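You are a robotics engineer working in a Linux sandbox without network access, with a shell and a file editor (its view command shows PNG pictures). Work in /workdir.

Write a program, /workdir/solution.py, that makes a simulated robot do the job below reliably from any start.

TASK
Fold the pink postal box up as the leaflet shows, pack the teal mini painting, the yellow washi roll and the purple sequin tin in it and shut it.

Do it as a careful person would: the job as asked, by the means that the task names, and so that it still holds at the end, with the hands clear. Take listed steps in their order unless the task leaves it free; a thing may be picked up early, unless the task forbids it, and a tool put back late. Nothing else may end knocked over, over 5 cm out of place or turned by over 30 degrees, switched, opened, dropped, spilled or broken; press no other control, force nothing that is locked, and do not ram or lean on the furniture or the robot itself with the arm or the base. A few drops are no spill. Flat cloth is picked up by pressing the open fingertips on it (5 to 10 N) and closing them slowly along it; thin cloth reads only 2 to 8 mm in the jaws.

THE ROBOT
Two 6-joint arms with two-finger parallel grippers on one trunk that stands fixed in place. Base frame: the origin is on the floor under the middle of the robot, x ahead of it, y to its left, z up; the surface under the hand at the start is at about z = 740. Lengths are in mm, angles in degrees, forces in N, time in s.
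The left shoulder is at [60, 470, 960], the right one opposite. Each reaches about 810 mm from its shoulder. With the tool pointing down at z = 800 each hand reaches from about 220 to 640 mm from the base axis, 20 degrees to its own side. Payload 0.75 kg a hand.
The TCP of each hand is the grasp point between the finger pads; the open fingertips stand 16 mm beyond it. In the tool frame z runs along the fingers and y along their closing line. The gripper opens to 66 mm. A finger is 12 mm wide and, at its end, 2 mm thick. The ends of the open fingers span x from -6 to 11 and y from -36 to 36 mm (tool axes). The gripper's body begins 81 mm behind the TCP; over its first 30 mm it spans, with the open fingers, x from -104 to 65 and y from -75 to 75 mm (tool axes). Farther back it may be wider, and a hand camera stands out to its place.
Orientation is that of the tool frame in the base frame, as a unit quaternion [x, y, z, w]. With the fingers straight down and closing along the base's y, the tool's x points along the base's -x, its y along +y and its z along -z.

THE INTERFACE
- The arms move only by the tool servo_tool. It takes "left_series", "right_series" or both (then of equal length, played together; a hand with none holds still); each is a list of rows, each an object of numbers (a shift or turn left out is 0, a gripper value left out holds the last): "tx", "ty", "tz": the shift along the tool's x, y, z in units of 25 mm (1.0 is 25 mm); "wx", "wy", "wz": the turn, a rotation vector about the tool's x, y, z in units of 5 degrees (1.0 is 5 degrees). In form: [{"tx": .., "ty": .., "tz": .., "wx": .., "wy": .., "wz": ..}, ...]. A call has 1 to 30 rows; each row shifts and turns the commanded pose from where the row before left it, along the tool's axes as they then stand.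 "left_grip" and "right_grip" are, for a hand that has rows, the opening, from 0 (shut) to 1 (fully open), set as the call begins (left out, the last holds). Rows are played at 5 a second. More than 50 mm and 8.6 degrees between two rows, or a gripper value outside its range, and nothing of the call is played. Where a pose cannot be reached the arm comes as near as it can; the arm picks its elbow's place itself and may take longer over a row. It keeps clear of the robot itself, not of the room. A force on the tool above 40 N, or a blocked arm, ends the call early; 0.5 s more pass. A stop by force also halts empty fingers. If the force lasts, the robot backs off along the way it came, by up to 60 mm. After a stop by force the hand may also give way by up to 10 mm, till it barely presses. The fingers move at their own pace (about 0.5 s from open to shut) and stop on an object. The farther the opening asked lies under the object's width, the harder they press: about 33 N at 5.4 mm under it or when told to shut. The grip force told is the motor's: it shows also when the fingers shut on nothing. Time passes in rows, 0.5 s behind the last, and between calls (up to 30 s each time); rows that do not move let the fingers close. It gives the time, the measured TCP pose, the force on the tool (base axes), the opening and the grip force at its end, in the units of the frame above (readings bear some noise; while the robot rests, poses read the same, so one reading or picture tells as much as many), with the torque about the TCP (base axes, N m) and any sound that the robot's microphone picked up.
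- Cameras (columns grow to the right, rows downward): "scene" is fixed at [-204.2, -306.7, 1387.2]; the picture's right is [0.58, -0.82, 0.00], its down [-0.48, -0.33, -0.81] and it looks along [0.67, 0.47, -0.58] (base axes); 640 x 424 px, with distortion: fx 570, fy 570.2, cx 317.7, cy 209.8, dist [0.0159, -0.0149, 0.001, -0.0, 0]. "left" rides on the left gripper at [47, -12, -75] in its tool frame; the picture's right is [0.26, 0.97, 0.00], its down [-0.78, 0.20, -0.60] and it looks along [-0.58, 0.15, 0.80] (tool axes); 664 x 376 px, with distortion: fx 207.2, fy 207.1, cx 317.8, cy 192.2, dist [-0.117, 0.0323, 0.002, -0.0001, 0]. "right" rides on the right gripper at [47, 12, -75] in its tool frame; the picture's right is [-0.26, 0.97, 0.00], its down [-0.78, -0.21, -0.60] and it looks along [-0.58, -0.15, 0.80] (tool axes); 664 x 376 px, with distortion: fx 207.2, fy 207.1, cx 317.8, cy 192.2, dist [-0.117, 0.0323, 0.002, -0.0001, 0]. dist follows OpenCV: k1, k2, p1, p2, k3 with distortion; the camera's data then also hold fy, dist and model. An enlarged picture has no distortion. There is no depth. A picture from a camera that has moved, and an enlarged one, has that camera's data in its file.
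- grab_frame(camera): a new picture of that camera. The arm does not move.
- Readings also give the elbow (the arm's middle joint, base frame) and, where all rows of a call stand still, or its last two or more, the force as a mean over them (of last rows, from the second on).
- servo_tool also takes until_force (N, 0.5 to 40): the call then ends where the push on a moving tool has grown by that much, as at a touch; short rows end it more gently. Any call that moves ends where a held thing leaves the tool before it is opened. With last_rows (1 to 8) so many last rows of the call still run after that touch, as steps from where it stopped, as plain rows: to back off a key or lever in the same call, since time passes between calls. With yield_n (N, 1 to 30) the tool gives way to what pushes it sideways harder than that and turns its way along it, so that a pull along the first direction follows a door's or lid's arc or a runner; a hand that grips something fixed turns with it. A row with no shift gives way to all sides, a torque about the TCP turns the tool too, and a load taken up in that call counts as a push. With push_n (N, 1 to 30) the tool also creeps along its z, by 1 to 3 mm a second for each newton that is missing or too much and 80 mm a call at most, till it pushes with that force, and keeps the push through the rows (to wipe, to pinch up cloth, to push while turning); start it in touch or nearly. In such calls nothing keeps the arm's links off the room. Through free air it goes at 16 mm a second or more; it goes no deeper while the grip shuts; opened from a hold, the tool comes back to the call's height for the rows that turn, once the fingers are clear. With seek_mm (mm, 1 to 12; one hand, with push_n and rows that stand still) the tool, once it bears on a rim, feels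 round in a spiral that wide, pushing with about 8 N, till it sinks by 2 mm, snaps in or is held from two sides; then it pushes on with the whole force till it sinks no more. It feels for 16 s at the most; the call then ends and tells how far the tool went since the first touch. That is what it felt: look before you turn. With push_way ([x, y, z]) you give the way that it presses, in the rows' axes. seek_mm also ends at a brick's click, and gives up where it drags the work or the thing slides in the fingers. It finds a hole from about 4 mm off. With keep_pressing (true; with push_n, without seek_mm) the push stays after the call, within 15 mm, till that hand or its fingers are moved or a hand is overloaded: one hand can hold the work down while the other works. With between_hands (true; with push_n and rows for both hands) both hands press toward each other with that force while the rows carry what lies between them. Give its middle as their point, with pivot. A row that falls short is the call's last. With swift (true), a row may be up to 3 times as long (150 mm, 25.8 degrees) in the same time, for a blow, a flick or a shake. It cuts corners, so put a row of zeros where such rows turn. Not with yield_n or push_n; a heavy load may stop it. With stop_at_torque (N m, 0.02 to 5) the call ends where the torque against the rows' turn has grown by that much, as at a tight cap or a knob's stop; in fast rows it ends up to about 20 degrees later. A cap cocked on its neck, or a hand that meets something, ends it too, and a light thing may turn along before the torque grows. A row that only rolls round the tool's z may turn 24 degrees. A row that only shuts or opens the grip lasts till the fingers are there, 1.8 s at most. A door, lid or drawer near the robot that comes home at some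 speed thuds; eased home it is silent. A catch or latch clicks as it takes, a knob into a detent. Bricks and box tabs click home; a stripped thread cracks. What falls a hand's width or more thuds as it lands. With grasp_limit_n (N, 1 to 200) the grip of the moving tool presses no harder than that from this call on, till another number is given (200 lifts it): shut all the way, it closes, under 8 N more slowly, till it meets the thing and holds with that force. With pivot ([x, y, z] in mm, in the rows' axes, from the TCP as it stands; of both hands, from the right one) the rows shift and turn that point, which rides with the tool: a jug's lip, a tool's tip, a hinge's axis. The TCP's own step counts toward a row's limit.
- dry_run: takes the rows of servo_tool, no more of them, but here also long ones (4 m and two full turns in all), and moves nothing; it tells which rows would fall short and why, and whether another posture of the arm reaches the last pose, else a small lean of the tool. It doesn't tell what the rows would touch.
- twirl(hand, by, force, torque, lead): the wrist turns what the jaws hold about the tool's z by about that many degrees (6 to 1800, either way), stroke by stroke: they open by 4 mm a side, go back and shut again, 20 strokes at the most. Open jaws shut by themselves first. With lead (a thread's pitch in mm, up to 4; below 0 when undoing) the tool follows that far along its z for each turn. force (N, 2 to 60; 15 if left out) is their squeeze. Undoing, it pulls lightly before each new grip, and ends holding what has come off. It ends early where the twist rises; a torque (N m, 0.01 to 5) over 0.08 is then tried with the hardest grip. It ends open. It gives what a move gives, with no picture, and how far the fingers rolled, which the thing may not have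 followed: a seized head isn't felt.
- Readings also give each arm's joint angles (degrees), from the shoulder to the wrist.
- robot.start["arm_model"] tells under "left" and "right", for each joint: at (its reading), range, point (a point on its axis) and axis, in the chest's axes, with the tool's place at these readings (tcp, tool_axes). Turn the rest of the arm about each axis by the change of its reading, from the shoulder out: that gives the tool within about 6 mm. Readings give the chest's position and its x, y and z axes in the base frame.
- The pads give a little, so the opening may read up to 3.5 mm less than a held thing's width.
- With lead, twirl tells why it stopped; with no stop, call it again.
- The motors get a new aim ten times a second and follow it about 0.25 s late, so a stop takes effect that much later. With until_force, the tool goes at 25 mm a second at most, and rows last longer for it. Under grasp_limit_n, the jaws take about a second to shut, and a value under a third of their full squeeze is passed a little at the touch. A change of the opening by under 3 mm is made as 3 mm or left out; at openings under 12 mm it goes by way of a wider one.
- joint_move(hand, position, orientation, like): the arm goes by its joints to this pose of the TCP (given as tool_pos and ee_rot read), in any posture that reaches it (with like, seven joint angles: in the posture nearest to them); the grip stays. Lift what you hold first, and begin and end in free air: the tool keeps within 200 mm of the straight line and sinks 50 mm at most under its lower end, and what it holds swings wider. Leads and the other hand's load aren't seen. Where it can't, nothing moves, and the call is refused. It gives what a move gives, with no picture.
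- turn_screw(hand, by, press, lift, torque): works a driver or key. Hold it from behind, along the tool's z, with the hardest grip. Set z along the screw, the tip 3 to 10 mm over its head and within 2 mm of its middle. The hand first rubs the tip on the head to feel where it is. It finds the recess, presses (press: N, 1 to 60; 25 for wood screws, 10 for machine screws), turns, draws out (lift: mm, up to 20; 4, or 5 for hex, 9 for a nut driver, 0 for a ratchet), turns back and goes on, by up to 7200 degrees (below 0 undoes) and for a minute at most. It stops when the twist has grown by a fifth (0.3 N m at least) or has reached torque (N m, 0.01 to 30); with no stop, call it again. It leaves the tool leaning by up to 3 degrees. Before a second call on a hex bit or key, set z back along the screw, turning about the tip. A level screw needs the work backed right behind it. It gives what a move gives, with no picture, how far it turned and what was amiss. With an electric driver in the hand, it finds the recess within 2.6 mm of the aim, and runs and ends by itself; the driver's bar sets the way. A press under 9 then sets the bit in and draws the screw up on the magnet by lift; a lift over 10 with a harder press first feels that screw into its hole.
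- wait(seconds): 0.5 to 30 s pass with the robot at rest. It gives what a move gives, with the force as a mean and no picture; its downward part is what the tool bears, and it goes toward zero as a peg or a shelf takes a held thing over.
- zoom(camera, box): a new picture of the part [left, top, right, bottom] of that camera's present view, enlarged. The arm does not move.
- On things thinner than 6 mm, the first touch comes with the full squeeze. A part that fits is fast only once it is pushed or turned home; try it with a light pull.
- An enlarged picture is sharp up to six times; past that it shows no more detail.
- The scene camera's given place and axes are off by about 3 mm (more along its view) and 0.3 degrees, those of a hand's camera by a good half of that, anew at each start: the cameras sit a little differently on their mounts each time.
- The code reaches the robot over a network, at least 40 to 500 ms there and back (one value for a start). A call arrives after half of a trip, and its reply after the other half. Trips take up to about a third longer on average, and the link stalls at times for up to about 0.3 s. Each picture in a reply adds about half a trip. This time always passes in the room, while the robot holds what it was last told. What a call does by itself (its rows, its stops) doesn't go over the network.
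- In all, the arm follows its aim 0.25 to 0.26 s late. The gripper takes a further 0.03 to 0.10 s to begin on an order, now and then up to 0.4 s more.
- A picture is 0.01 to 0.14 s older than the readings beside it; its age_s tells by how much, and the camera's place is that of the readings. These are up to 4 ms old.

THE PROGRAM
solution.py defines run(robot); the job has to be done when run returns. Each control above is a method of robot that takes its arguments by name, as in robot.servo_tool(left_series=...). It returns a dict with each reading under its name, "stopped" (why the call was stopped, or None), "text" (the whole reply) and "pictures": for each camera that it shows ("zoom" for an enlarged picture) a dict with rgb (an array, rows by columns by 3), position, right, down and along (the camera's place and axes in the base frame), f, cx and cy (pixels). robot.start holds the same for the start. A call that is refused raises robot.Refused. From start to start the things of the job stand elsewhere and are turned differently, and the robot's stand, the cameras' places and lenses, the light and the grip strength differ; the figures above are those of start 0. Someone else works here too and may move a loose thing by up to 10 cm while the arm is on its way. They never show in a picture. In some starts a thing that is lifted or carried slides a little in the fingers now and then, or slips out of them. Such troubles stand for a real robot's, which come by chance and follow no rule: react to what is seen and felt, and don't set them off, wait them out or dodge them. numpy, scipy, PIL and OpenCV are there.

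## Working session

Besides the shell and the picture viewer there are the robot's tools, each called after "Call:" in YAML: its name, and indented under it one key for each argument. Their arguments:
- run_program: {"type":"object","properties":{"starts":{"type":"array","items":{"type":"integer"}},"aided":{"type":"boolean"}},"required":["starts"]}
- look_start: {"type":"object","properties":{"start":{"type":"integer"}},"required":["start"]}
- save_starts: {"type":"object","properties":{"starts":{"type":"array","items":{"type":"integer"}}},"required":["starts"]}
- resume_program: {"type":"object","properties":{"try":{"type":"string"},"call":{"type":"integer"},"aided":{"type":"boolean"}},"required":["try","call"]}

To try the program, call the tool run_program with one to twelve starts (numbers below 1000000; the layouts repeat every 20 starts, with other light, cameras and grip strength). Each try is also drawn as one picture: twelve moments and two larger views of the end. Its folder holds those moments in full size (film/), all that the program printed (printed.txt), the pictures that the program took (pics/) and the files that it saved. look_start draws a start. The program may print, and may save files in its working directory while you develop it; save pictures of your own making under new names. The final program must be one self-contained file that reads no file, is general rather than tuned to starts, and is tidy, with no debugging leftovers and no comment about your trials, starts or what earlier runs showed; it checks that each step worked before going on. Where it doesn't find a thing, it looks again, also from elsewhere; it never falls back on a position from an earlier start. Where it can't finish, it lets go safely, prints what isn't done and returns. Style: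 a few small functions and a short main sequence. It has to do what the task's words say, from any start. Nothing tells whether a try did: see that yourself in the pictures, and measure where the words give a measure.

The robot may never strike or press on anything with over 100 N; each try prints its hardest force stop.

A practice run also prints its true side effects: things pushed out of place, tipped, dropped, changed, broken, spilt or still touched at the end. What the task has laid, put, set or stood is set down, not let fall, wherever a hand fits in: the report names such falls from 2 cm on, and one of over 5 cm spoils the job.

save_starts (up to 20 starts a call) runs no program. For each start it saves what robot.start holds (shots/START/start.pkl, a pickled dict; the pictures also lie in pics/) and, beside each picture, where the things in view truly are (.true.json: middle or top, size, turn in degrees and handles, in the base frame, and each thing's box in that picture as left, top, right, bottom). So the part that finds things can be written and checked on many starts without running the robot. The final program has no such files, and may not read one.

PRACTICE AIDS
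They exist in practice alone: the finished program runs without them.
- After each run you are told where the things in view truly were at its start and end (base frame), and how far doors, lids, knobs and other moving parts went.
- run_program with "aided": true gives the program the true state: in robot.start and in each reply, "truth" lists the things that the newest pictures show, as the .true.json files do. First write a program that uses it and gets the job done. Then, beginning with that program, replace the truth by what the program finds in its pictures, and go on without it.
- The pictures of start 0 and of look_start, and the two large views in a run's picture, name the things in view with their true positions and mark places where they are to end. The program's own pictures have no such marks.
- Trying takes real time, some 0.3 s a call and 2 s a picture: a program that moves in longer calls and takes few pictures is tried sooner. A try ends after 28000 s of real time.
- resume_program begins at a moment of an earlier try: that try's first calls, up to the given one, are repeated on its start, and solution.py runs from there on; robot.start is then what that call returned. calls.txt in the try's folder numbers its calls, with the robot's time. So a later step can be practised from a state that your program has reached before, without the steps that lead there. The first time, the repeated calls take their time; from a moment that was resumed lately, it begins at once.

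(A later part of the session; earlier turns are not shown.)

```bash
cd /workdir/src && cat c_rig.py d_box.py
```

```text
REST = {"left": (V(270, 490, 1080), closing(Y)), "right": (V(270, -400, 1080), closing(Y))}
OPEN, FIRM = 66.0, 200


class Rig:
    """The robot, moved in true poses of the fingertips, and what it knows of the box."""

    def __init__(self, robot):
        self.robot = robot
        self.arms = {name: Arm(name) for name in SHOULDER}
        self.box = self.home = None
        self.packed = set()
        self.scene, self.scene_error = View(robot.start["pictures"]["scene"]), np.zeros(6)
        self.note(robot.start)

    def note(self, reply):
        self.reply = reply
        for arm in self.arms.values():
            arm.read(reply)

    def pose(self, hand):
        return self.arms[hand].true_pose()

    def swing(self, hand, pose):
        """A move by the joints through free air, after which the commanded pose is known exactly."""
        arm = self.arms[hand]
        p, R = forward(hand, arm.joints_for(pose))
        self.note(self.robot.joint_move(hand=hand, position=p.tolist(), like=list(self.reply[hand + "_joint angles"]),
                                        orientation=Rotation.from_matrix(R).as_quat().tolist()))
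        arm.command, arm.command_known = (p, R), True
        self.check_stop([hand])

    def check_stop(self, hands):
        if self.reply["stopped"] or "out of reach" in self.reply["text"]:
            for hand in hands:
                self.arms[hand].command, self.arms[hand].command_known = self.arms[hand].read_pose, False
            raise Failed(self.reply["stopped"] or "a pose was out of reach")

    def play(self, paths, press=0, way=-Z, width=None, slips=0, **options):
        """Runs the hands through their lists of poses together; the jaws may lose their load slips times."""
        if width is not None:
            options.update({hand + "_grip": float(min(1, width / OPEN)) for hand in paths})
        rows = {hand: self.arms[hand].rows(poses, press, way) for hand, poses in paths.items()}
        count = max(map(len, rows.values()))
        for first in range(0, count, 30):
            series = {hand + "_series": (r + [{}] * (count - len(r)))[first:first + 30] for hand, r in rows.items()}
            self.note(self.robot.servo_tool(**series, **options))
            try:
                self.check_stop(paths)
            except Failed as stop:
                if "left the tool" not in str(stop) or not slips:
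                    raise
                done = min(first + int(re.search(r"\d+", "%s 1" % stop).group()) - 1, count - 1) / count
                rest = {hand: poses[int(done * len(poses)):] for hand, poses in paths.items()}
                return self.play(rest, np.ravel(press)[int(done * np.size(press)):], way, None, slips - 1, **options)

    def follow(self, hand, poses, **options):
        self.play({hand: poses}, **options)

    def move(self, hand, *poses, step=20, swing=6, **options):
        """Straight lines through the poses."""
        path = [self.pose(hand)]
        for pose in poses:
            path += between(path[-1], pose, step, swing)
        self.follow(hand, path[1:], **options)

    def travel(self, hand, pose, height=880, **options):
        """Rises to a clear height, goes over by the joints and comes down to a pose in free air."""
        arm, (here, R) = self.arms[hand], self.pose(hand)
        first, last = (V(*here[:2], max(here[2], height)), R), (V(*pose[0][:2], max(pose[0][2], height)), pose[1])
        if not arm.command_known:
            self.move(hand, first)
            self.swing(hand, first)
        before, a, b = arm.q, arm.joints_for(first, arm.q), arm.joints_for(last)
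        count = int(max(np.abs(b - a).sum() / 12, np.linalg.norm(last[0] - first[0]) / 35)) + 1
        over = [(first[0] + s * (last[0] - first[0]), arm.true_pose(a + s * (b - a))[1]) for s in glide(0, 1, count=count)]
        self.follow(hand, between(self.pose(hand), first, 25, 8) + over + between(last, pose, 20, 8), **options)
        arm.learn_lag(before)

    def grip(self, hand, width, **options):
        self.note(self.robot.servo_tool(**{hand + "_series": [{}] * 2, hand + "_grip": float(min(1, width / OPEN))}, **options))
        self.check_stop([hand])

    def check_width(self, hand, low, high, what):
        if not low < self.arms[hand].width < high:
            raise Failed("%s is not in the %s hand" % (what, hand))

    def wait(self, seconds):
        self.note(self.robot.wait(seconds=seconds))

    def picture(self, camera):
        """A new picture, with the camera where the robot says that it is."""
        return View(self.robot.grab_frame(camera=camera)["pictures"][camera])

    def true_view(self, camera, told):
        """A view with the camera where it truly is and the arms before it blanked out."""
        view = told.nudged(self.scene_error) if camera == "scene" else self.arms[camera].true_view(told)
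        return view.without(np.vstack([arm.balls() for arm in self.arms.values() if arm.name != camera]))

    def view(self, camera):
        return self.true_view(camera, self.picture(camera))

    def close_up(self, points):
        """An enlarged scene view that takes in these points."""
        pixels = self.scene.project(points)
        low, high = np.maximum(np.nanmin(pixels, 0), 0), np.minimum(np.nanmax(pixels, 0), self.scene.rgb.shape[1::-1])
        reply = self.robot.zoom(camera="scene", box=[int(edge) for edge in (*low, *high)])
        return self.true_view("scene", View(reply["pictures"]["zoom"]))


# ----------------------------------------------------------------- the box

# Box frame: origin on the board under the middle of the floor panel; x away from the robot, y toward the lid.
BOARD_Z, CARD = 748.0, 3.0
SIGN = {"near": -1, "far": 1, "front": -1, "back": 1}


def panel_table():
    """Each panel's parent, a point of its crease, the way it extends from there, and its outline, all lying flat."""
    def mirrored(*half):
        return [*half, *((-x, y) for x, y in half[::-1])]

    panels = {"floor": (None, (0, -66.5), Y, mirrored((71.5, -66.5), (71.5, 66.5))),
              "front": ("floor", (0, -66.5), -Y, mirrored((73, -66.5), (73, -137))),
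              "top": ("front", (0, -136.5), -Y, mirrored((69, -137), (68.7, -143.5))),
              "inner": ("top", (0, -143.5), -Y, mirrored((68.7, -143.5), (65.8, -211), (56.5, -211), (54.5, -214),
                                                         (24, -214), (22, -211))),
              "back": ("floor", (0, 66.5), Y, mirrored((71.5, 66.5), (71.5, 137.2))),
              "lid": ("back", (0, 137.2), Y, mirrored((67.8, 137.2), (67.8, 260.2))),
              "flap": ("lid", (0, 260.2), Y, mirrored((62.3, 260.2), (50.7, 322)))}
    wall = V((71.5, -63.7), (141.3, -63.7), (141.3, 63.7), (71.5, 63.7))
    ear = V((74.7, 63.7), (139.5, 63.7), (139.5, 103.3), (129.5, 123.2), (74.7, 123.2))
    wing = V((67.8, 143.7), (79, 146), (92.5, 154), (104, 167), (117, 186), (129, 211.5), (129, 229.2), (67.8, 253.3))
    for side in ("near", "far"):
        s = SIGN[side]
        panels[side + " side"] = ("floor", (71.5 * s, 0), s * X, wall * (s, 1))
        panels[side + " wing"] = ("lid", (67.5 * s, 0), s * X, wing * (s, 1))
        for end in ("front", "back"):
            panels["%s %s ear" % (side, end)] = (side + " side", (0, 63.5 * SIGN[end]), SIGN[end] * Y, ear * (s, SIGN[end]))
    return panels


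PANELS = panel_table()


def panel_chart():
    chart = np.full((600, 320), -1, np.int16)
    for number, panel in enumerate(PANELS.values()):
        cv2.fillPoly(chart, [np.round(V(*panel[3]) + (160, 240)).astype(np.int32)], number)
    return chart


def panel_at(points):
    """The number of the panel that each point of the flat blank lies on, or -1."""
    cells = np.clip(np.nan_to_num(points[..., :2]) + (160.5, 240.5), 0, (319, 599)).astype(int)
    return CHART[cells[..., 1], cells[..., 0]]


def rim_table():
    """Points along all panels' edges: their panels' numbers, their places on the flat blank and the way out there."""
    rows = []
    for number, panel in enumerate(PANELS.values()):
        corners = np.column_stack([panel[3], np.zeros(len(panel[3]))])
        sides = np.roll(corners, -1, 0) - corners
        sense = np.sign(np.cross(corners, sides).sum())
        for corner, side, length in zip(corners, sides, np.linalg.norm(sides, axis=1)):
            for s in np.linspace(2.5, length - 2.5, int(length / 4)) if length > 9 else []:
                rows.append((number, corner + side * s / length, sense * np.cross(side / length, Z)))
    return [np.array(column) for column in zip(*rows)]


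CHART = panel_chart()
RIM_PANEL, RIM, RIM_OUT = rim_table()


class Box:
    """Where the box is (x, y, yaw) and how far each crease is folded; the floor's angle tips the whole box."""

    def __init__(self, spot, angles=None):
        self.spot, self.angles = V(*spot), {**dict.fromkeys(PANELS, 0.0), **(angles or {})}
        self.frames = {None: (V(*spot[:2], BOARD_Z), Rz(spot[2]))}
        for name, (parent, crease, out, _) in PANELS.items():
            shift, R = self.frames[parent]
            crease, fold = V(*crease, CARD / 2), turn(self.angles[name] * V(out[1], -out[0], 0))
            self.frames[name] = shift + R @ (crease - fold @ crease), R @ fold
        self.shifts, self.turns = (np.array(column) for column in zip(*map(self.frames.get, PANELS)))

    def folded(self, angles):
        return Box(self.spot, {**self.angles, **angles})

    def moved(self, x, y):
        return Box((x, y, 0), self.angles)

    def toward(self, angles, step):
        """The box's states on the way to these fold angles."""
        first, last = V(*map(self.angles.get, angles)), V(*angles.values())
        count = int(np.abs(last - first).max() / step) + 1
        return [self.folded(dict(zip(angles, row))) for row in glide(first, last, count=count)]

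    def at(self, points, name=None):
        """Where points of a panel, given as on the flat blank, are in the base frame."""
        shift, R = self.frames[name]
        return np.asarray(points, float) @ R.T + shift

    def local(self, points):
        shift, R = self.frames[None]
        return (points - shift) @ R

    def pose(self, point, R, finger=(0, 0, 0), name=None):
        """The pose that puts a point of the tool (from between the fingertips) at a point of the box or of a panel."""
        R = Rz(self.spot[2]) @ R
        return self.at(point, name) - R @ V(*finger), R

    def pinch(self, name, point, toward, face=1):
        """The pose with the fingertips on both faces of a panel at a point, pointing along it as told."""
        R = self.frames[name][1]
        y, z = face * R[:, 2], R @ unit(toward)
        return self.at((*point, CARD / 2)[:3], name), np.column_stack([np.cross(y, z), y, z])

    def rim(self, eye, offset=0):
        """The rim points of the panels' faces that are turned to the eye."""
        inner_face = np.sum((eye - self.shifts) * self.turns[:, :, 2], axis=1) > CARD / 2
        flat = RIM + offset + np.outer(inner_face[RIM_PANEL], CARD * Z)
        return np.einsum("nij,nj->ni", self.turns[RIM_PANEL], flat) + self.shifts[RIM_PANEL]

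    def meets(self, eye, rays):
        """Which of these rays from the eye meet the card."""
        start, rays = np.einsum("pi,pij->pj", eye - self.shifts, self.turns)[:, None], rays @ self.turns
        reach = (CARD / 2 - start[..., 2]) / (rays[..., 2] + 1e-12)
        on_panel = panel_at(start + reach[..., None] * rays) == np.arange(len(PANELS))[:, None]
        return np.any(on_panel & (reach > 0), axis=0)
```

```bash
cd /workdir/src && cat e_see.py h_tray.py
```

```text
# ---------------------------------------------------------------- pictures

def colour_maps(rgb):
    """Per-pixel measures: 'card' (1 on pink, -1 on all else, 0 on the robot), 'rose' and a mask for each thing."""
    r, g, b = cv2.GaussianBlur(rgb.astype(np.float32), (0, 0), 0.7).transpose(2, 0, 1) + 4
    red, blue, total = np.log(r / g), np.log(b / g), r + g + b
    pink = (red + blue > 0.12) & (red > 0.08) & (blue < red) & (blue > -0.15) & (r - g > 12)
    dark = cv2.morphologyEx(((total < 200) & ~pink).astype(np.uint8), cv2.MORPH_OPEN, np.ones((6, 6)))
    robot = cv2.dilate(dark, np.ones((3, 3))) > 0
    maps = {"card": np.where(robot, 0, 2.0 * pink - 1), "rose": np.where(robot, np.nan, r + b - 2 * g),
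            "teal mini painting": (red < -0.3) & (np.abs(blue) < 0.25) & (g - r > 12),
            "yellow washi roll": (blue < -0.5) & (red > -0.1) & (red < -0.45 * blue) & (g - b > 20),
            "purple sequin tin": (blue > 0.27) & (red > 0.1) & (blue > red) & (b - g > 14)}
    return {name: values.astype(np.float32) for name, values in maps.items()}


class View:
    """A picture with its camera's pose."""

    def __init__(self, data):
        self.rgb, self.maps = data["rgb"], colour_maps(data["rgb"])
        self.place = V(*data["position"])
        self.axes = np.column_stack([data["right"], data["down"], data["along"]])
        self.focal, self.centre = V(data["f"], data.get("fy") or data["f"]), V(data["cx"], data["cy"])
        self.dist = np.zeros(5) if data.get("dist") is None else V(*data["dist"])

    def at(self, place, axes):
        """The same picture with another pose of the camera."""
        other = copy.copy(self)
        other.place, other.axes = place, axes
        return other

    def nudged(self, x):
        return self.at(self.place + x[:3], turn(x[3:6]) @ self.axes)

    def project(self, points):
        """Pixels of points; NaN for points far outside the field of view."""
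        d = (np.asarray(points, float) - self.place) @ self.axes
        depth = np.where(np.linalg.norm(d, axis=-1) < 2.6 * d[..., 2], d[..., 2], np.nan)
        x, y = d[..., 0] / depth, d[..., 1] / depth
        k1, k2, p1, p2, k3 = self.dist
        r2 = x * x + y * y
        gain = 1 + r2 * (k1 + r2 * (k2 + r2 * k3))
        return self.centre + self.focal * np.stack([x * gain + 2 * p1 * x * y + p2 * (r2 + 2 * x * x),
                                                    y * gain + p1 * (r2 + 2 * y * y) + 2 * p2 * x * y], -1)

    def rays(self, pixels):
        flat = cv2.undistortPoints(((pixels - self.centre) / self.focal)[:, None], np.eye(3), self.dist)[:, 0]
        return np.column_stack([flat, np.ones(len(flat))]) @ self.axes.T

    def without(self, balls):
        """Marks what is not pink behind these balls as unknown."""
        rows, columns = self.rgb.shape[:2]
        rays = self.rays(grid(range(2, rows, 4), range(2, columns, 4))[:, ::-1])
        offsets = balls[:, :3] - self.place
        along = rays @ offsets.T / np.linalg.norm(rays, axis=1)[:, None]
        hidden = np.any((along > 0) & (np.sum(offsets ** 2, axis=1) - along ** 2 < balls[:, 3] ** 2), axis=1)
        hidden = cv2.resize(hidden.reshape(len(range(2, rows, 4)), -1).astype(np.uint8), (columns, rows)) > 0
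        self.maps["card"][hidden & (self.maps["card"] < 0)] = 0
        return self

    def sample(self, name, pixels):
        """A map's values at these pixels; NaN outside the picture."""
        flat = np.nan_to_num(pixels.reshape(-1, 2), nan=-99).astype(np.float32)
        grid = np.vstack([flat, np.zeros((512 - len(flat) % 512, 2), np.float32)]).reshape(-1, 512, 2)
        values = cv2.remap(self.maps[name], grid[..., 0], grid[..., 1], cv2.INTER_LINEAR, borderValue=np.nan)
        return values.ravel()[:len(flat)].reshape(pixels.shape[:-1])


def grid(*ranges):
    return np.stack(np.meshgrid(*ranges, indexing="ij"), -1).reshape(-1, len(ranges)).astype(float)


# ---------------------------------------------------------- seeing the box

def free_rim(view, box):
    """Which rim points have no card behind or before them."""
    return ~box.meets(view.place, box.rim(view.place, 6 * RIM_OUT) - view.place)


def rim_edges(view, box, reach):
    """Finds the box's outline within reach pixels of where it should be: (rim numbers, pixels, pixel normals)."""
    here = view.project(box.rim(view.place))
    along = view.project(box.rim(view.place, np.cross(Z, RIM_OUT))) - here
    normal = along[:, ::-1] * V(1, -1) / np.linalg.norm(along, axis=1)[:, None]
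    normal *= np.sign(np.sum(normal * (view.project(box.rim(view.place, RIM_OUT)) - here), axis=1))[:, None]
    steps = np.arange(-reach - 2, reach + 2.1, 0.5)
    profile = view.sample("rose", here[:, None] + steps[None, :, None] * normal[:, None])
    fall = np.nan_to_num(profile[:, :-4] - profile[:, 4:])
    peak, row = fall[:, 1:-1].argmax(axis=1) + 1, np.arange(len(here))
    a, b, c = fall[row, peak - 1], fall[row, peak], fall[row, peak + 1]
    found = here + (steps[peak + 2] + 0.25 * (a - c) / np.minimum(a - 2 * b + c, -1e-3))[:, None] * normal
    good = (free_rim(view, box) & (b > 8) & (a > 0) & (c > 0) & (view.sample("card", found - 3 * normal) > 0.5)
            & (view.sample("card", found + 5 * normal) < -0.5))
    return row[good], found[good], normal[good]


def fit_rim(model, x, spread, noise, reaches=(14, 8, 5, 4, 3, 3)):
    """Fits x, where model(x) gives views and a box, to the box's outline; returns x and its covariance."""
    def misfit(x):
        views, box = model(x)
        return np.nan_to_num(np.concatenate([np.sum((view.project(box.rim(view.place)[rows]) - found) * normal, axis=1)
                                             for view, (rows, found, normal) in zip(views, edges)]))

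    for reach in reaches:
        views, box = model(x)
        edges = [rim_edges(view, box, reach) for view in views]
        errors, change = misfit(x), np.zeros(len(x))
        slopes = np.column_stack([(misfit(x + 0.01 * step) - errors) / 0.01 for step in np.eye(len(x))])
        for _ in range(10):
            weighted = slopes.T / (1 + ((errors + slopes @ change) / max(0.6, reach / 6)) ** 2) / noise ** 2
            covariance = np.linalg.inv(weighted @ slopes + np.diag(spread ** -2.0))
            change = -covariance @ (weighted @ errors + x / spread ** 2)
        x = x + change
    if len(errors) < 40 or np.mean(np.abs(misfit(x)) < 0.7 + noise) < 0.65:
        raise Failed("the box was not found in the pictures")
    return x, covariance


def match_silhouette(views, box, loose):
    """Shifts the box and swings its loose panels till it covers as much pink, and as little else, as it can."""
    pixels = [grid(range(4, view.rgb.shape[1], 9), range(4, view.rgb.shape[0], 9)) for view in views]
    sights = [(view.place, view.rays(p), np.nan_to_num(view.sample("card", p))) for view, p in zip(views, pixels)]
    units = np.diag([1, 1, 0.2] + [0.6] * len(loose))

    def changed(x):
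        x = units @ x
        return Box(box.spot + x[:3], {**box.angles, **{name: box.angles[name] + d for name, d in zip(loose, x[3:])}})

    def score(x):
        guess = changed(x)
        return sum(card[guess.meets(eye, rays)].sum() for eye, rays, card in sights) - 0.1 * np.abs(x).sum()

    best = np.zeros(len(units))
    for sizes in ((10, 25, 50, 90), (8, 20, 45), (5, 14), (3, 8)):
        for way in np.eye(len(units)):
            best = max([best] + [best + sign * size * way for size in sizes for sign in (1, -1)], key=score)
    return changed(best)


def fit_box(views, box, loose):
    """The box as a scene view and hand views show it; panels that are not loose are near their expected angles."""
    box = match_silhouette(views, box, loose)
    folds = [10 if name in loose else 0.1 if name == "floor" else 1.5 for name in PANELS]
    doubt = [V(1, 1, 1, 0.03, 0.03, 0.03)] + [V(2, 2, 2, 0.4, 0.4, 0.4)] * (len(views) - 1)

    def model(x):
        shift, swing, *nudges = np.split(x, [3, *range(3 + len(PANELS), len(x), 6)])
        return ([view.nudged(nudge) for view, nudge in zip(views, nudges)],
                Box(box.spot + shift, {name: box.angles[name] + d for name, d in zip(PANELS, swing)}))

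    spread = np.concatenate([V(10, 10, 4), folds, *doubt])
    return model(fit_rim(model, np.zeros(len(spread)), spread, 1.5)[0])[1]


def look(rig, *loose):
    """Brings the box's place and its folds up to date from all cameras."""
    around = rig.box.rim(rig.scene.place)[::8, None] + grid((-30, 30), (-30, 30), (0, 30))
    rig.box = fit_box([rig.close_up(around.reshape(-1, 3)), rig.view("left"), rig.view("right")], rig.box, loose)


def look_over(rig, *loose):
    """Looks at the box with the left hand's camera above it."""
    point = (0, 340, 230) if rig.box.angles["back"] > 10 else (0, 170, 150)
    rig.travel("left", rig.box.pose(point, closing(X)), BOARD_Z + point[2] - 30)
    look(rig, *loose)


# ---------------------------------------------------------------- the tray

def hold_down(rig, pose, press, width=OPEN):
    """Sets the right fingertips down and leaves them pressing."""
    rig.travel("right", raised(pose, 8), 860, width=width)
    rig.follow("right", [raised(pose, 3), pose, pose], press=[0, press / 2, press])


def side_pose(box, side, along, out, up, rock, finger=0):
    """The left hand across a side's crease, rocked outward, with a point of its jaws out from the crease and up."""
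    s = SIGN[side]
    return box.pose((s * (71.5 + out), along, up), closing(X, s * rock), (0, s * finger, 0))


def lift_side(rig, side):
    """Clamps a flat side between a fingertip at its edge and one at its crease, and rocks it off the board."""
    arm, box, s = rig.arms["left"], rig.box, SIGN[side]

    def pose(*place):
        return side_pose(box, side, 78, *place)

    def fingertip(outer):
        tip, R = rig.pose("left")
        x, _, z = box.local(tip + s * outer * arm.width / 2 * R[:, 1])
        return s * x - 71.5, z

    rig.travel("left", pose(72, 8, -6, 33), 840, width=OPEN)
    rig.follow("left", [pose(72, up, -6, 33) for up in (5, 2, 0, -1)], press=[0, 0, 0, 1])
    board = fingertip(1)[1]
    rig.follow("left", [pose(out, board, -6, 33) for out in np.linspace(71, 62, 7)], press=2, way=-Z - 2 * s * X)
    out, card = fingertip(-1)[0] - 0.3, board + CARD
    rig.follow("left", [pose(out, card + up, rock, -33) for rock, up in ((-4.5, 2.2), (-3, 0.5), (-2, 0), (-2, 0))],
               press=[2, 2, 5, 9])
    out = fingertip(-1)[0]
    rig.follow("left", [pose(out, card, -2, -32.5)] * 3, width=0, grasp_limit_n=7, press=9)
    rocks = glide(-2, 10, count=7) + glide(10, 55, count=16)
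    rig.follow("left", [pose(out, card + 2 * sin(rock), rock, -arm.width / 2) for rock in rocks],
               press=np.interp(rocks, (20, 38), (9, 3)))
    rig.check_width("left", 55, OPEN, "the %s side" % side)
    rig.follow("left", [pose(out, card + 2, rock, -33) for rock in (55, 55, 50, 45, 40)], width=OPEN, grasp_limit_n=FIRM)
    rig.follow("left", [pose(out - inward, card + up, 38, -33) for inward, up in ((0, 4), (1, 7), (2, 10), (6, 16), (13, 24), (21, 35))])
    rig.box = box.folded({side + " side": 24})


def side_held(box, side, angle):
    return side_pose(box, side, 20, 45 * cos(angle), CARD / 2 + 45 * sin(angle), angle - 90)


def raise_side(rig, side):
    """Pinches a lifted side, slides the box by it to where both hands reach well, and bends it over."""
    name = side + " side"
    over = side_pose(rig.box, side, 20, 70 * cos(rig.box.angles[name]) + 6, 7, 0, 33)
    rig.travel("left", over, 840, width=OPEN)
    rig.follow("left", [raised(over, -1)] * 4, width=0, grasp_limit_n=14)
    rig.move("left", side_held(rig.box, side, 90), step=5, grasp_limit_n=FIRM, slips=2)
    rig.check_width("left", 0.8, 6, "the " + name)
    x, y = rig.home.spot[:2]
    rig.box = rig.box.moved(np.clip(400, x - 38, x + (42 if x < 385 else 0)), np.clip(y, 240, 270))
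    rig.move("left", side_held(rig.box, side, 90), step=12)
    rig.follow("left", [side_held(rig.box, side, angle) for angle in glide(90, 135, 78, count=10)])
    rig.follow("left", [drawn_back(side_held(rig.box, side, 78), back) for back in (0, 0, 15, 35, 55)], width=30)
    rig.box = rig.box.folded({name: 66})


def start_side(rig, side):
    name = side + " side"
    look_over(rig, name)
    if rig.box.angles[name] < 15:
        lift_side(rig, side)
        look_over(rig, name)
    if rig.box.angles[name] < 15:
        raise Failed("the %s lies flat" % name)
    if rig.box.angles[name] < 55:
        raise_side(rig, side)


def hold_front(rig):
    poses = [rig.box.pose((0, -190, CARD), closing(X, 0, tilt)) for tilt in (29, 34, 38)]
    pose = next((p for p in poses if rig.arms["right"].margin([p]) > 12), poses[-1])
    if np.linalg.norm(rig.pose("right")[0] - pose[0]) > 15:
        hold_down(rig, pose, 11)


def crease_side(rig, side):
    """Pushes a half raised side far over with the shut fingers, so that it springs back to upright."""
    name, s = side + " side", SIGN[side]

    def push(angle):
        return rig.box.folded({name: angle}).pose((s * 129.5, -20, 0), closing(X, -s * 10), name=name)

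    look_over(rig, name)
    for over in (149, 153, 156):
        first = rig.box.angles[name] - 18
        hold_front(rig)
        rig.travel("left", push(first), 855, width=0)
        rig.follow("left", [push(angle) for angle in glide(first, over - 9, count=16) + glide(over - 9, over, count=4)])
        rig.wait(15)
        rig.follow("left", [push(angle) for angle in glide(over, 68, count=14)])
        rig.box = rig.box.folded({name: 87})
        look_over(rig, name)
        if rig.box.angles[name] > 82:
            return
    raise Failed("the %s does not stay up" % name)


def fold_ear(rig, side, end):
    """Pinches an ear from above and turns it far in, so that it springs back to square."""
    name, s = "%s %s ear" % (side, end), SIGN[side]
    over, seconds = (150, 2) if end == "front" else (160, 15)

    def held(angle, face, wall=90):
        return rig.box.folded({side + " side": wall, name: angle}).pinch(name, (121 * s, 108 * SIGN[end]), -s * X, face)

    look_over(rig, name)
    hold_front(rig)
    first, rest = rig.box.angles[name], 0.6 * over - 6
    angles = glide(first, over, count=20)
    face = max((1, -1), key=lambda face: rig.arms["left"].margin([held(angle, face) for angle in angles]))
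    rig.travel("left", (held(first, face, rig.box.angles[side + " side"])[0], held(first, face)[1]), 855, width=36)
    rig.follow("left", [held(first, face)] * 3, width=0, grasp_limit_n=FIRM)
    rig.check_width("left", 0.8, 6, "the " + name)
    rig.follow("left", [held(angle, face) for angle in angles])
    rig.wait(seconds)
    rig.check_width("left", 0.8, 6, "the " + name)
    rig.follow("left", [held(angle, face) for angle in glide(over, rest, count=9)])
    rig.follow("left", [raised(held(rest, face), up) for up in (0, 0, 15, 35, 55)], width=24)
    rig.box = rig.box.folded({name: rest})


# ----------------------------------------------------------- the front wall

def side_grip(box, wall=88):
    return box.folded({"far side": wall}).pinch("far side", (120, 29), (-cos(32), -sin(32), 0))


def take_far_side(rig):
    wall = rig.box.angles["far side"]
    rig.travel("left", drawn_back(side_grip(rig.box, wall), 45), 855, width=36, grasp_limit_n=FIRM)
    rig.move("left", side_grip(rig.box, wall))
    rig.follow("left", [side_grip(rig.box, wall + 2)] * 3, width=0)
    rig.check_width("left", 0.8, 6, "the far side")


def curl_pose(box, wall, curl, width, lean, reach):
    """The right hand with its leading fingertip on the outer face of the inner wall, this far from its crease."""
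    return box.folded({"front": wall, "top": curl, "inner": curl}).pose(
        (10, -143.5 - reach, 0), closing(Y, lean, -22 * (1 - lean / 48)), (0, width / 2, 0), "inner")


def room_for(box, middles):
    """How far the nearest thing is from the box's footprint."""
    gaps = [np.inf]
    for name, middle in middles.items():
        x, y, _ = box.local(middle)
        gaps += [np.hypot(max(abs(x) - half, 0), max(front - y, 0)) - max(THINGS[name]) * 0.6
                 for half, front in ((76, -80), (130, 140))]
    return min(gaps)


def way_to_roll(rig):
    """A way for the box past the things to a place where the right hand reaches the front wall well."""
    middles, here = spot_things(rig, THINGS), rig.box.spot[:2]
    for x, y in sorted(grid(range(330, 431, 5), range(50, 141, 5)), key=lambda spot: np.hypot(spot[0] - 395, spot[1] - 65)):
        boxes = [rig.box.moved(*spot) for spot in glide(here, (x, here[1] - 20), count=3) + glide((x, here[1] - 20), (x, y), count=12)]
        if (min(room_for(box, middles) for box in boxes[2:]) > 8
                and rig.arms["right"].margin([curl_pose(boxes[-1], 90, 90, 0, 0, -20)]) > 10):
            return [box.spot[:2] for box in boxes]
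    raise Failed("there is no room to roll the front wall in")


def raise_front(rig):
    """The left hand tips the box up by its far side, so that the right one gets under the front wall and raises it."""
    box, wall = rig.box, rig.box.angles["far side"]
    rig.travel("right", box.pose((10, -250, 60), closing(Y, 48)), 830, width=0)
    rig.move("left", raised(side_grip(box, wall), 55))
    rig.move("right", box.pose((10, -240, 27), closing(Y, 48)), box.pose((10, -198, 27), closing(Y, 48)))
    steps = np.linspace(0, 1, 11)
    rig.play({"left": [raised(side_grip(box, wall + s * (88 - wall)), 55 * (1 - s)) for s in steps],
              "right": [raised(curl_pose(box, 45 * s, 9 * s, 0, 48, 55), 30 * (1 - s)) for s in steps]})
    rig.box = box.folded({"front": 45, "top": 10, "inner": 9})


def curl_front(rig):
    """Pushes the front wall upright and its inner half over and down, between the right hand's jaws."""
    def jaws(curl):
        return min(OPEN, 7 + 94 * cos(curl) + 3 * sin(curl))

    def closing_in(curl):
        wall = 87 + (curl - 52) * 3 / 38
        return curl_pose(box, wall, curl, jaws(curl), 180 - wall - curl, 47)

    box = rig.box
    rig.follow("right", [curl_pose(box, wall, 10, min(OPEN, 7 * (wall - 45)), 48, 57) for wall in np.linspace(48, 84, 10)],
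               width=OPEN)
    rig.follow("right", [curl_pose(box, 87, 10 + c, OPEN, 48 - c / 6, 57 - c / 4) for c in np.linspace(2, 42, 16)])
    for first, last in ((52, 60), (60, 68), (68, 76), (76, 83), (83, 90)):
        rig.follow("right", [closing_in(curl) for curl in glide(first, last, count=3)], width=max(jaws(last), 20), slips=3)
    rig.box = box.folded({"front": 90, "top": 90, "inner": 90, "near side": 89, "far side": 89,
                          "near front ear": 90, "far front ear": 90})


def latch_front(rig):
    """Squeezes the doubled wall low down and presses it from above till its tabs click into the floor."""
    heard = ""
    rig.grip("right", 30)
    for _ in range(2):
        rig.follow("right", [curl_pose(rig.box, 90, 90, 10, 0, 64)] * 3, slips=2)
    rig.grip("right", 0, grasp_limit_n=FIRM)
    rig.check_width("right", 5, 13, "the doubled front wall")
    heard += rig.reply["text"]
    top = rig.box.pose((10, -61, 73), closing(Y, 0, -22))
    rig.grip("right", 24)
    heard += rig.reply["text"]
    rig.move("right", drawn_back(rig.pose("right"), 80))
    rig.travel("right", raised(top, 20), 0, width=0)
    for poses, press in (([raised(top, 10), raised(top, 4)], 0), ([top] * 2, 5), ([top] * 2, 12), ([top] * 2, 20)):
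        rig.follow("right", poses, press=press)
        heard += rig.reply["text"]
    rig.move("right", raised(top, 30))
    if "click" not in heard:
        raise Failed("the front wall's tabs did not click")


def roll_front(rig):
    rig.travel("right", REST["right"])
    look_over(rig, "front", "top", "inner")
    way = way_to_roll(rig)
    take_far_side(rig)
    raise_front(rig)
    boxes = [rig.box.moved(*spot) for spot in way]
    rig.play({"left": [side_grip(box) for box in boxes], "right": [curl_pose(box, 45, 9, 0, 48, 55) for box in boxes]})
    rig.box = boxes[-1]
    rig.follow("left", [side_grip(rig.box)] * 2, press=6)
    look(rig, "front")
    if rig.box.angles["front"] < 30:
        raise Failed("the front wall was not raised")
    curl_front(rig)
    look(rig)
    latch_front(rig)
    rig.grip("left", 30)
    rig.move("left", drawn_back(rig.pose("left"), 45))
```

```bash
cd /workdir/src && cat f_cal.py g_things.py i_lid.py
```

```text
# ------------------------------------------------------------- calibration

SURVEY = {"left": [(-70, 200, 110, -90, 10, -10), (20, 150, 80, -20, 15, -80), (30, 40, 80, -30, 20, -20),
                   (-40, -60, 90, -90, 35, -60), (-100, -60, 80, -80, 20, 30), (-110, 60, 100, -120, 30, -100),
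                   (-60, 60, 130, -70, 0, 50), (0, -100, 90, -70, 30, 0), (-30, 230, 80, -90, 30, -120)],
          "right": [(-70, -220, 110, 90, 15, 0), (10, -230, 80, 60, 30, 80), (-100, -150, 90, 90, 25, -20),
                    (-30, -150, 90, 90, 45, 120), (-40, -130, 110, 50, 25, 50), (-110, -200, 70, 110, 30, 60),
                    (20, -190, 100, 30, 35, 130), (-30, -80, 80, 80, 35, 10), (-100, 20, 90, 90, 40, 70)]}


def blank_in(view):
    """The flat blank as one view shows it."""
    flat = grid(range(-140, 141, 14), range(-210, 321, 14), [BOARD_Z + CARD])
    spots = grid(range(200, 700, 10), range(-250, 600, 10), [0])
    pink = np.nansum(view.sample("card", view.project(spots[:, None] + flat[panel_at(flat) >= 0])), axis=1)
    rough = match_silhouette([view], Box(spots[pink.argmax()]), ()).spot
    return Box(rough + fit_rim(lambda x: ([view], Box(rough + x)), np.zeros(3), V(30, 30, 10), 0.7, (6, 4, 3))[0])


def camera_fix(view, blank):
    """The shift and turn that put a hand camera where the blank's rim shows it to be, and their covariance."""
    inside, outside = (blank.rim(view.place, gap * RIM_OUT)[free_rim(view, blank)] for gap in (-8, 8))

    def score(x):
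        guess = view.nudged(x)
        return np.sum((view.sample("card", guess.project(inside)) > 0) & (view.sample("card", guess.project(outside)) < 0))

    start = max((np.r_[0, 0, 0, view.axes @ spin] for spin in grid(range(-8, 9), range(-8, 9), (-4, 0, 4))), key=score)
    return fit_rim(lambda x: ([view.nudged(x)], blank), start, V(30, 30, 30, 10, 10, 10), 0.5)


def find_box(rig):
    """Finds the flat blank and fits the scene camera's pose to it."""
    for hand in REST:
        rig.swing(hand, REST[hand])
    rig.scene_error = np.zeros(6)
    scene = rig.view("scene")
    blank = blank_in(scene)
    close = rig.close_up(blank.at(grid((-150, 150), (-220, 330), [0])))
    rig.scene_error = fit_rim(lambda x: ([scene.nudged(x), close.nudged(x)], blank), np.zeros(6),
                              V(3, 3, 3, 0.3, 0.3, 0.3), 1.0, (4, 3))[0]
    rig.box = rig.home = blank


def calibrate(rig, hand):
    """Looks at the blank from several postures and works out where the hand truly is."""
    arm, sightings = rig.arms[hand], []
    for x, y, z, heading, tilt, spin in SURVEY[hand]:
        tip, R = rig.box.at((x, y, z)), pointing(heading, tilt, spin)
        nearer = unit((SHOULDER[hand] - tip) * V(1, 1, 0))
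        poses = [(np.maximum(tip, (310, -np.inf, 0)) + distance * nearer, R) for distance in range(0, 120, 10)]
        for pose in [p for p in poses if arm.margin([p]) > 14 and arm.joints_for(p)[4] > 15][:1]:
            rig.travel(hand, pose, 0, width=OPEN)
            told = rig.picture(hand)
            with contextlib.suppress(Failed):
                fix, covariance = camera_fix(arm.true_view(told), rig.box)
                sightings.append((arm.q, told, arm.true_view(told).nudged(fix), covariance))
                if len(sightings) == 2:
                    arm.calibrate(sightings)
    if len(sightings) < 5 or arm.calibrate(sightings) > 3:
        arm.error = ERROR_MEAN.copy()
        raise Failed("the %s hand's pictures of the blank do not agree" % hand)
    rig.travel(hand, REST[hand], 950)


def get_bearings(rig):
    find_box(rig)
    for hand in REST:
        calibrate(rig, hand)


# ------------------------------------------------------- seeing the things

# Width between the jaws and length of each thing; those with equal measures are round.
THINGS = {"teal mini painting": (50, 70), "yellow washi roll": (42, 42), "purple sequin tin": (39, 39)}
THING_HEIGHT = 16.0


def thing_corners(name, place):
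    """The corners of a thing whose middle and yaw are place."""
    width, length = THINGS[name]
    outline = (V(*[(cos(a), sin(a)) for a in range(0, 360, 15)]) if width == length else grid((-1, 1), (-1, 1)))
    corners = V(*[(x * width, y * length, z * THING_HEIGHT) for x, y in outline for z in (-1, 1)]) / 2
    return corners @ Rz(place[3]).T + place[:3]


def spot_thing(rig, views, name):
    """A thing's rough middle on the table, or None."""
    xs, ys = range(190, 720, 3), range(int(rig.home.spot[1]) - 570, int(rig.home.spot[1]) + 420, 3)
    ground = grid(xs, ys, [BOARD_Z + 12])
    top = np.max([np.nan_to_num(view.sample(name, view.project(ground))) for view in views], axis=0).reshape(len(xs), -1)
    score = cv2.GaussianBlur(top, (0, 0), 6) - 2 * cv2.GaussianBlur(top, (0, 0), 22)
    return V(*ground[score.argmax(), :2], BOARD_Z + THING_HEIGHT / 2) if score.max() > 0.13 else None


def spot_things(rig, names):
    """The things' rough middles; the hands look about for those that the scene camera does not show."""
    views, lookouts = [rig.view("scene")], [("right", 300, -150), ("right", 400, -60), ("right", 270, -300),
                                            ("left", 280, 200), ("left", 380, 60), ("left", 330, 400)]
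    while True:
        middles = {name: spot_thing(rig, views, name) for name in names}
        missing = [name for name in names if middles[name] is None]
        if not missing:
            return middles
        if not lookouts:
            raise Failed("the %s was not found" % missing[0])
        hand, x, y = lookouts.pop(0)
        rig.travel(hand, (V(x, y, 1000), closing(Y)), 1000, width=OPEN)
        views.append(rig.view(hand))
        rig.travel(hand, REST[hand])


def fit_thing(views, name, middle):
    """A thing's middle and yaw, from the extent of its colour in all directions of the views."""
    ways = V(*[(cos(a), sin(a)) for a in range(0, 360, 10)]).T
    extents = []
    for view in views:
        count, labels, stats, centres = cv2.connectedComponentsWithStats(view.maps[name].astype(np.uint8))
        scale = view.focal[0] / np.linalg.norm(middle - view.place)
        near = np.linalg.norm(centres - view.project(middle), axis=1) < 45 * scale
        sizes = stats[:, cv2.CC_STAT_AREA] * near * (np.arange(count) > 0)
        if sizes.max() < 400 * scale ** 2:
            raise Failed("the %s is not where it was" % name)
        extents.append((np.argwhere(labels == sizes.argmax())[:, ::-1] @ ways).max(axis=0))

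    def misfit(place):
        parts = [(view.project(thing_corners(name, place)) @ ways).max(axis=0) - extent for view, extent in zip(views, extents)]
        return np.nan_to_num(np.concatenate([*parts, [(place[2] - middle[2]) / 4]]))

    fits = [least_squares(misfit, V(*middle, yaw), loss="soft_l1") for yaw in (0, 45, 90, 135)]
    return min(fits, key=lambda fit: fit.cost).x


# ----------------------------------------------------------------- the lid

def front_grip(box):
    return box.pinch("front", (0, -98, 5), (sin(22), cos(22), 0))


def wing_grip(box, side):
    s = SIGN[side]
    return box.pinch(side + " wing", (113 * s, 218), (-s * sin(20), -cos(20), 0), s)


def flap_grip(box):
    return box.pinch("flap", (0, 302), (-sin(12), -cos(12), 0), -1)


def take(rig, hand, pose, height, what, thickness=CARD, width=OPEN):
    """Comes along a panel to a pose and pinches it there."""
    rig.travel(hand, drawn_back(pose, 50), height, width=width)
    rig.move(hand, pose)
    rig.grip(hand, 0, grasp_limit_n=FIRM)
    rig.check_width(hand, thickness / 4, thickness + 4, what)


def release(rig, hand, width=16):
    rig.grip(hand, width)
    rig.move(hand, drawn_back(rig.pose(hand), 55))


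def take_front(rig):
    if np.linalg.norm(rig.pose("right")[0] - front_grip(rig.box)[0]) > 20:
        take(rig, "right", front_grip(rig.box), 840, "the front wall", 10, 36)


def bend(rig, grips, angles, step):
    """Folds the box to these angles with the hands that hold it."""
    states = rig.box.toward(angles, step)
    rig.play({hand: [grip(box) for box in states] for hand, grip in grips.items()})
    rig.box = states[-1]


def fold_back(rig):
    """The right hand tips the tray, so that the left one can take the lid by a wing and bring the back wall up."""
    def wing(box):
        return wing_grip(box, "near")

    look_over(rig, "back")
    take_front(rig)
    if rig.box.angles["back"] < 20:
        bend(rig, {"right": front_grip}, {"floor": 30}, 4)
        look(rig, "floor")
    take(rig, "left", wing(rig.box), 980, "the near wing")
    bend(rig, {"right": front_grip, "left": wing}, {"floor": 0, "back": 88, "lid": 4}, 4)
    rig.wait(5)
    bend(rig, {"left": wing}, {"back": 40, "lid": 0}, 4)
    release(rig, "left")


def fold_wing(rig, side):
    """Rolls a wing far over the lid, so that it springs back to square."""
    def wing(box):
        return wing_grip(box, side)

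    name = side + " wing"
    look_over(rig, "back", "lid", name)
    for over, seconds in ((158, 10), (162, 20), (165, 30)):
        take_front(rig)
        take(rig, "left", wing(rig.box), 980, "the " + name)
        bend(rig, {"left": wing}, {"back": 32, "lid": 0}, 4)
        bend(rig, {"left": wing}, {name: over}, 7)
        rig.wait(seconds)
        bend(rig, {"left": wing}, {name: 92}, 8)
        release(rig, "left")
        look_over(rig, "back", "lid", "flap", name)
        if rig.box.angles[name] > 86:
            return
    raise Failed("the %s does not stay up" % name)


def fold_flap(rig):
    look_over(rig, "back", "lid", "flap")
    take_front(rig)
    take(rig, "left", flap_grip(rig.box), 960, "the flap")
    for back, lid, flap in ((15, 10, 60), (3, 6, 137), (15, 10, 75), (35, 2, 70)):
        bend(rig, {"left": flap_grip}, {"back": back, "lid": lid, "flap": flap}, 4)
    release(rig, "left")
    release(rig, "right", 30)
    rig.travel("right", REST["right"])
    look_over(rig, "back", "lid", "flap")
    if rig.box.angles["flap"] < 55:
        raise Failed("the flap does not stay up")


def bring_back(rig):
    """Slides the box back to the left, where it is packed and shut."""
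    look_over(rig, "back")
    take_far_side(rig)
    rig.box = rig.box.moved(np.clip(rig.home.spot[0], 360, 400), min(rig.home.spot[1] + 100, 220))
    rig.move("left", side_grip(rig.box), step=12)
    rig.check_width("left", 0.8, 6, "the far side")
    release(rig, "left", 30)


def lid_push(box, back, lid, along, lean, width, gap=0):
    """The left hand's rear fingertip on the outer face of the lid, this far from its crease."""
    return box.folded({"back": back, "lid": lid}).pose((0, 137.2 + along, -gap), closing(Y, -lean, -12),
                                                       (0, width / 2, 0), "lid")


def front_stop(box, y=-61, z=73):
    return box.pose((0, y, z), closing(-X, 0, -66), (9, 0, 0))


def shut_lid(rig):
    """The left hand swings the lid over and tucks the flap in, while the right one holds the front wall down."""
    def push(*keys, count=8):
        rig.follow("left", [lid_push(box, *key) for key in glide(*keys, count=count)], width=keys[-1][4], slips=2)

    look_over(rig, "back", "lid", "flap")
    box, back, lid = rig.box, rig.box.angles["back"], rig.box.angles["lid"]
    hold_down(rig, front_stop(box), 8, 60)
    rig.travel("left", lid_push(box, back, lid, 135, 60, 0, 40), 960, width=0)
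    push((back, lid, 135, 60, 0, 40), (back, lid, 95, 60, 0, 25), (max(back, 40), lid, 85, 60, 0, 12), count=5)
    push((max(back, 40), lid, 85, 60, 0, 12), (65, 2, 90, 60, 0, 0), (90, 0, 100, 60, 0, 0))
    push((90, 0, 100, 60, 0), (90, 2, 98, 60, OPEN), count=3)
    push((90, 2, 98, 60, OPEN), (90, 48, 93, 8, OPEN), count=12)
    push((90, 48, 93, 8, OPEN), (89, 51, 85, 0, 60), count=4)
    push((89, 51, 85, 0, 60), (88, 54, 66, 0, 52), count=5)
    push((88, 54, 66, 0, 52), (89, 71, 70, 0, 52))
    rig.move("right", front_stop(box, -66, 80), front_stop(box, -150, 100))
    push((89, 71, 70, 0, 52), (90, 72, 70, 30, OPEN))
    push((90, 72, 70, 30, OPEN), (90, 92, 85, 30, OPEN))
    rig.box = box.folded({"back": 89, "lid": 91, "flap": 89})
    rig.travel("right", REST["right"])
    look_over(rig, "lid")
    if rig.box.angles["back"] + rig.box.angles["lid"] < 174:
        raise Failed("the lid is not down")
```

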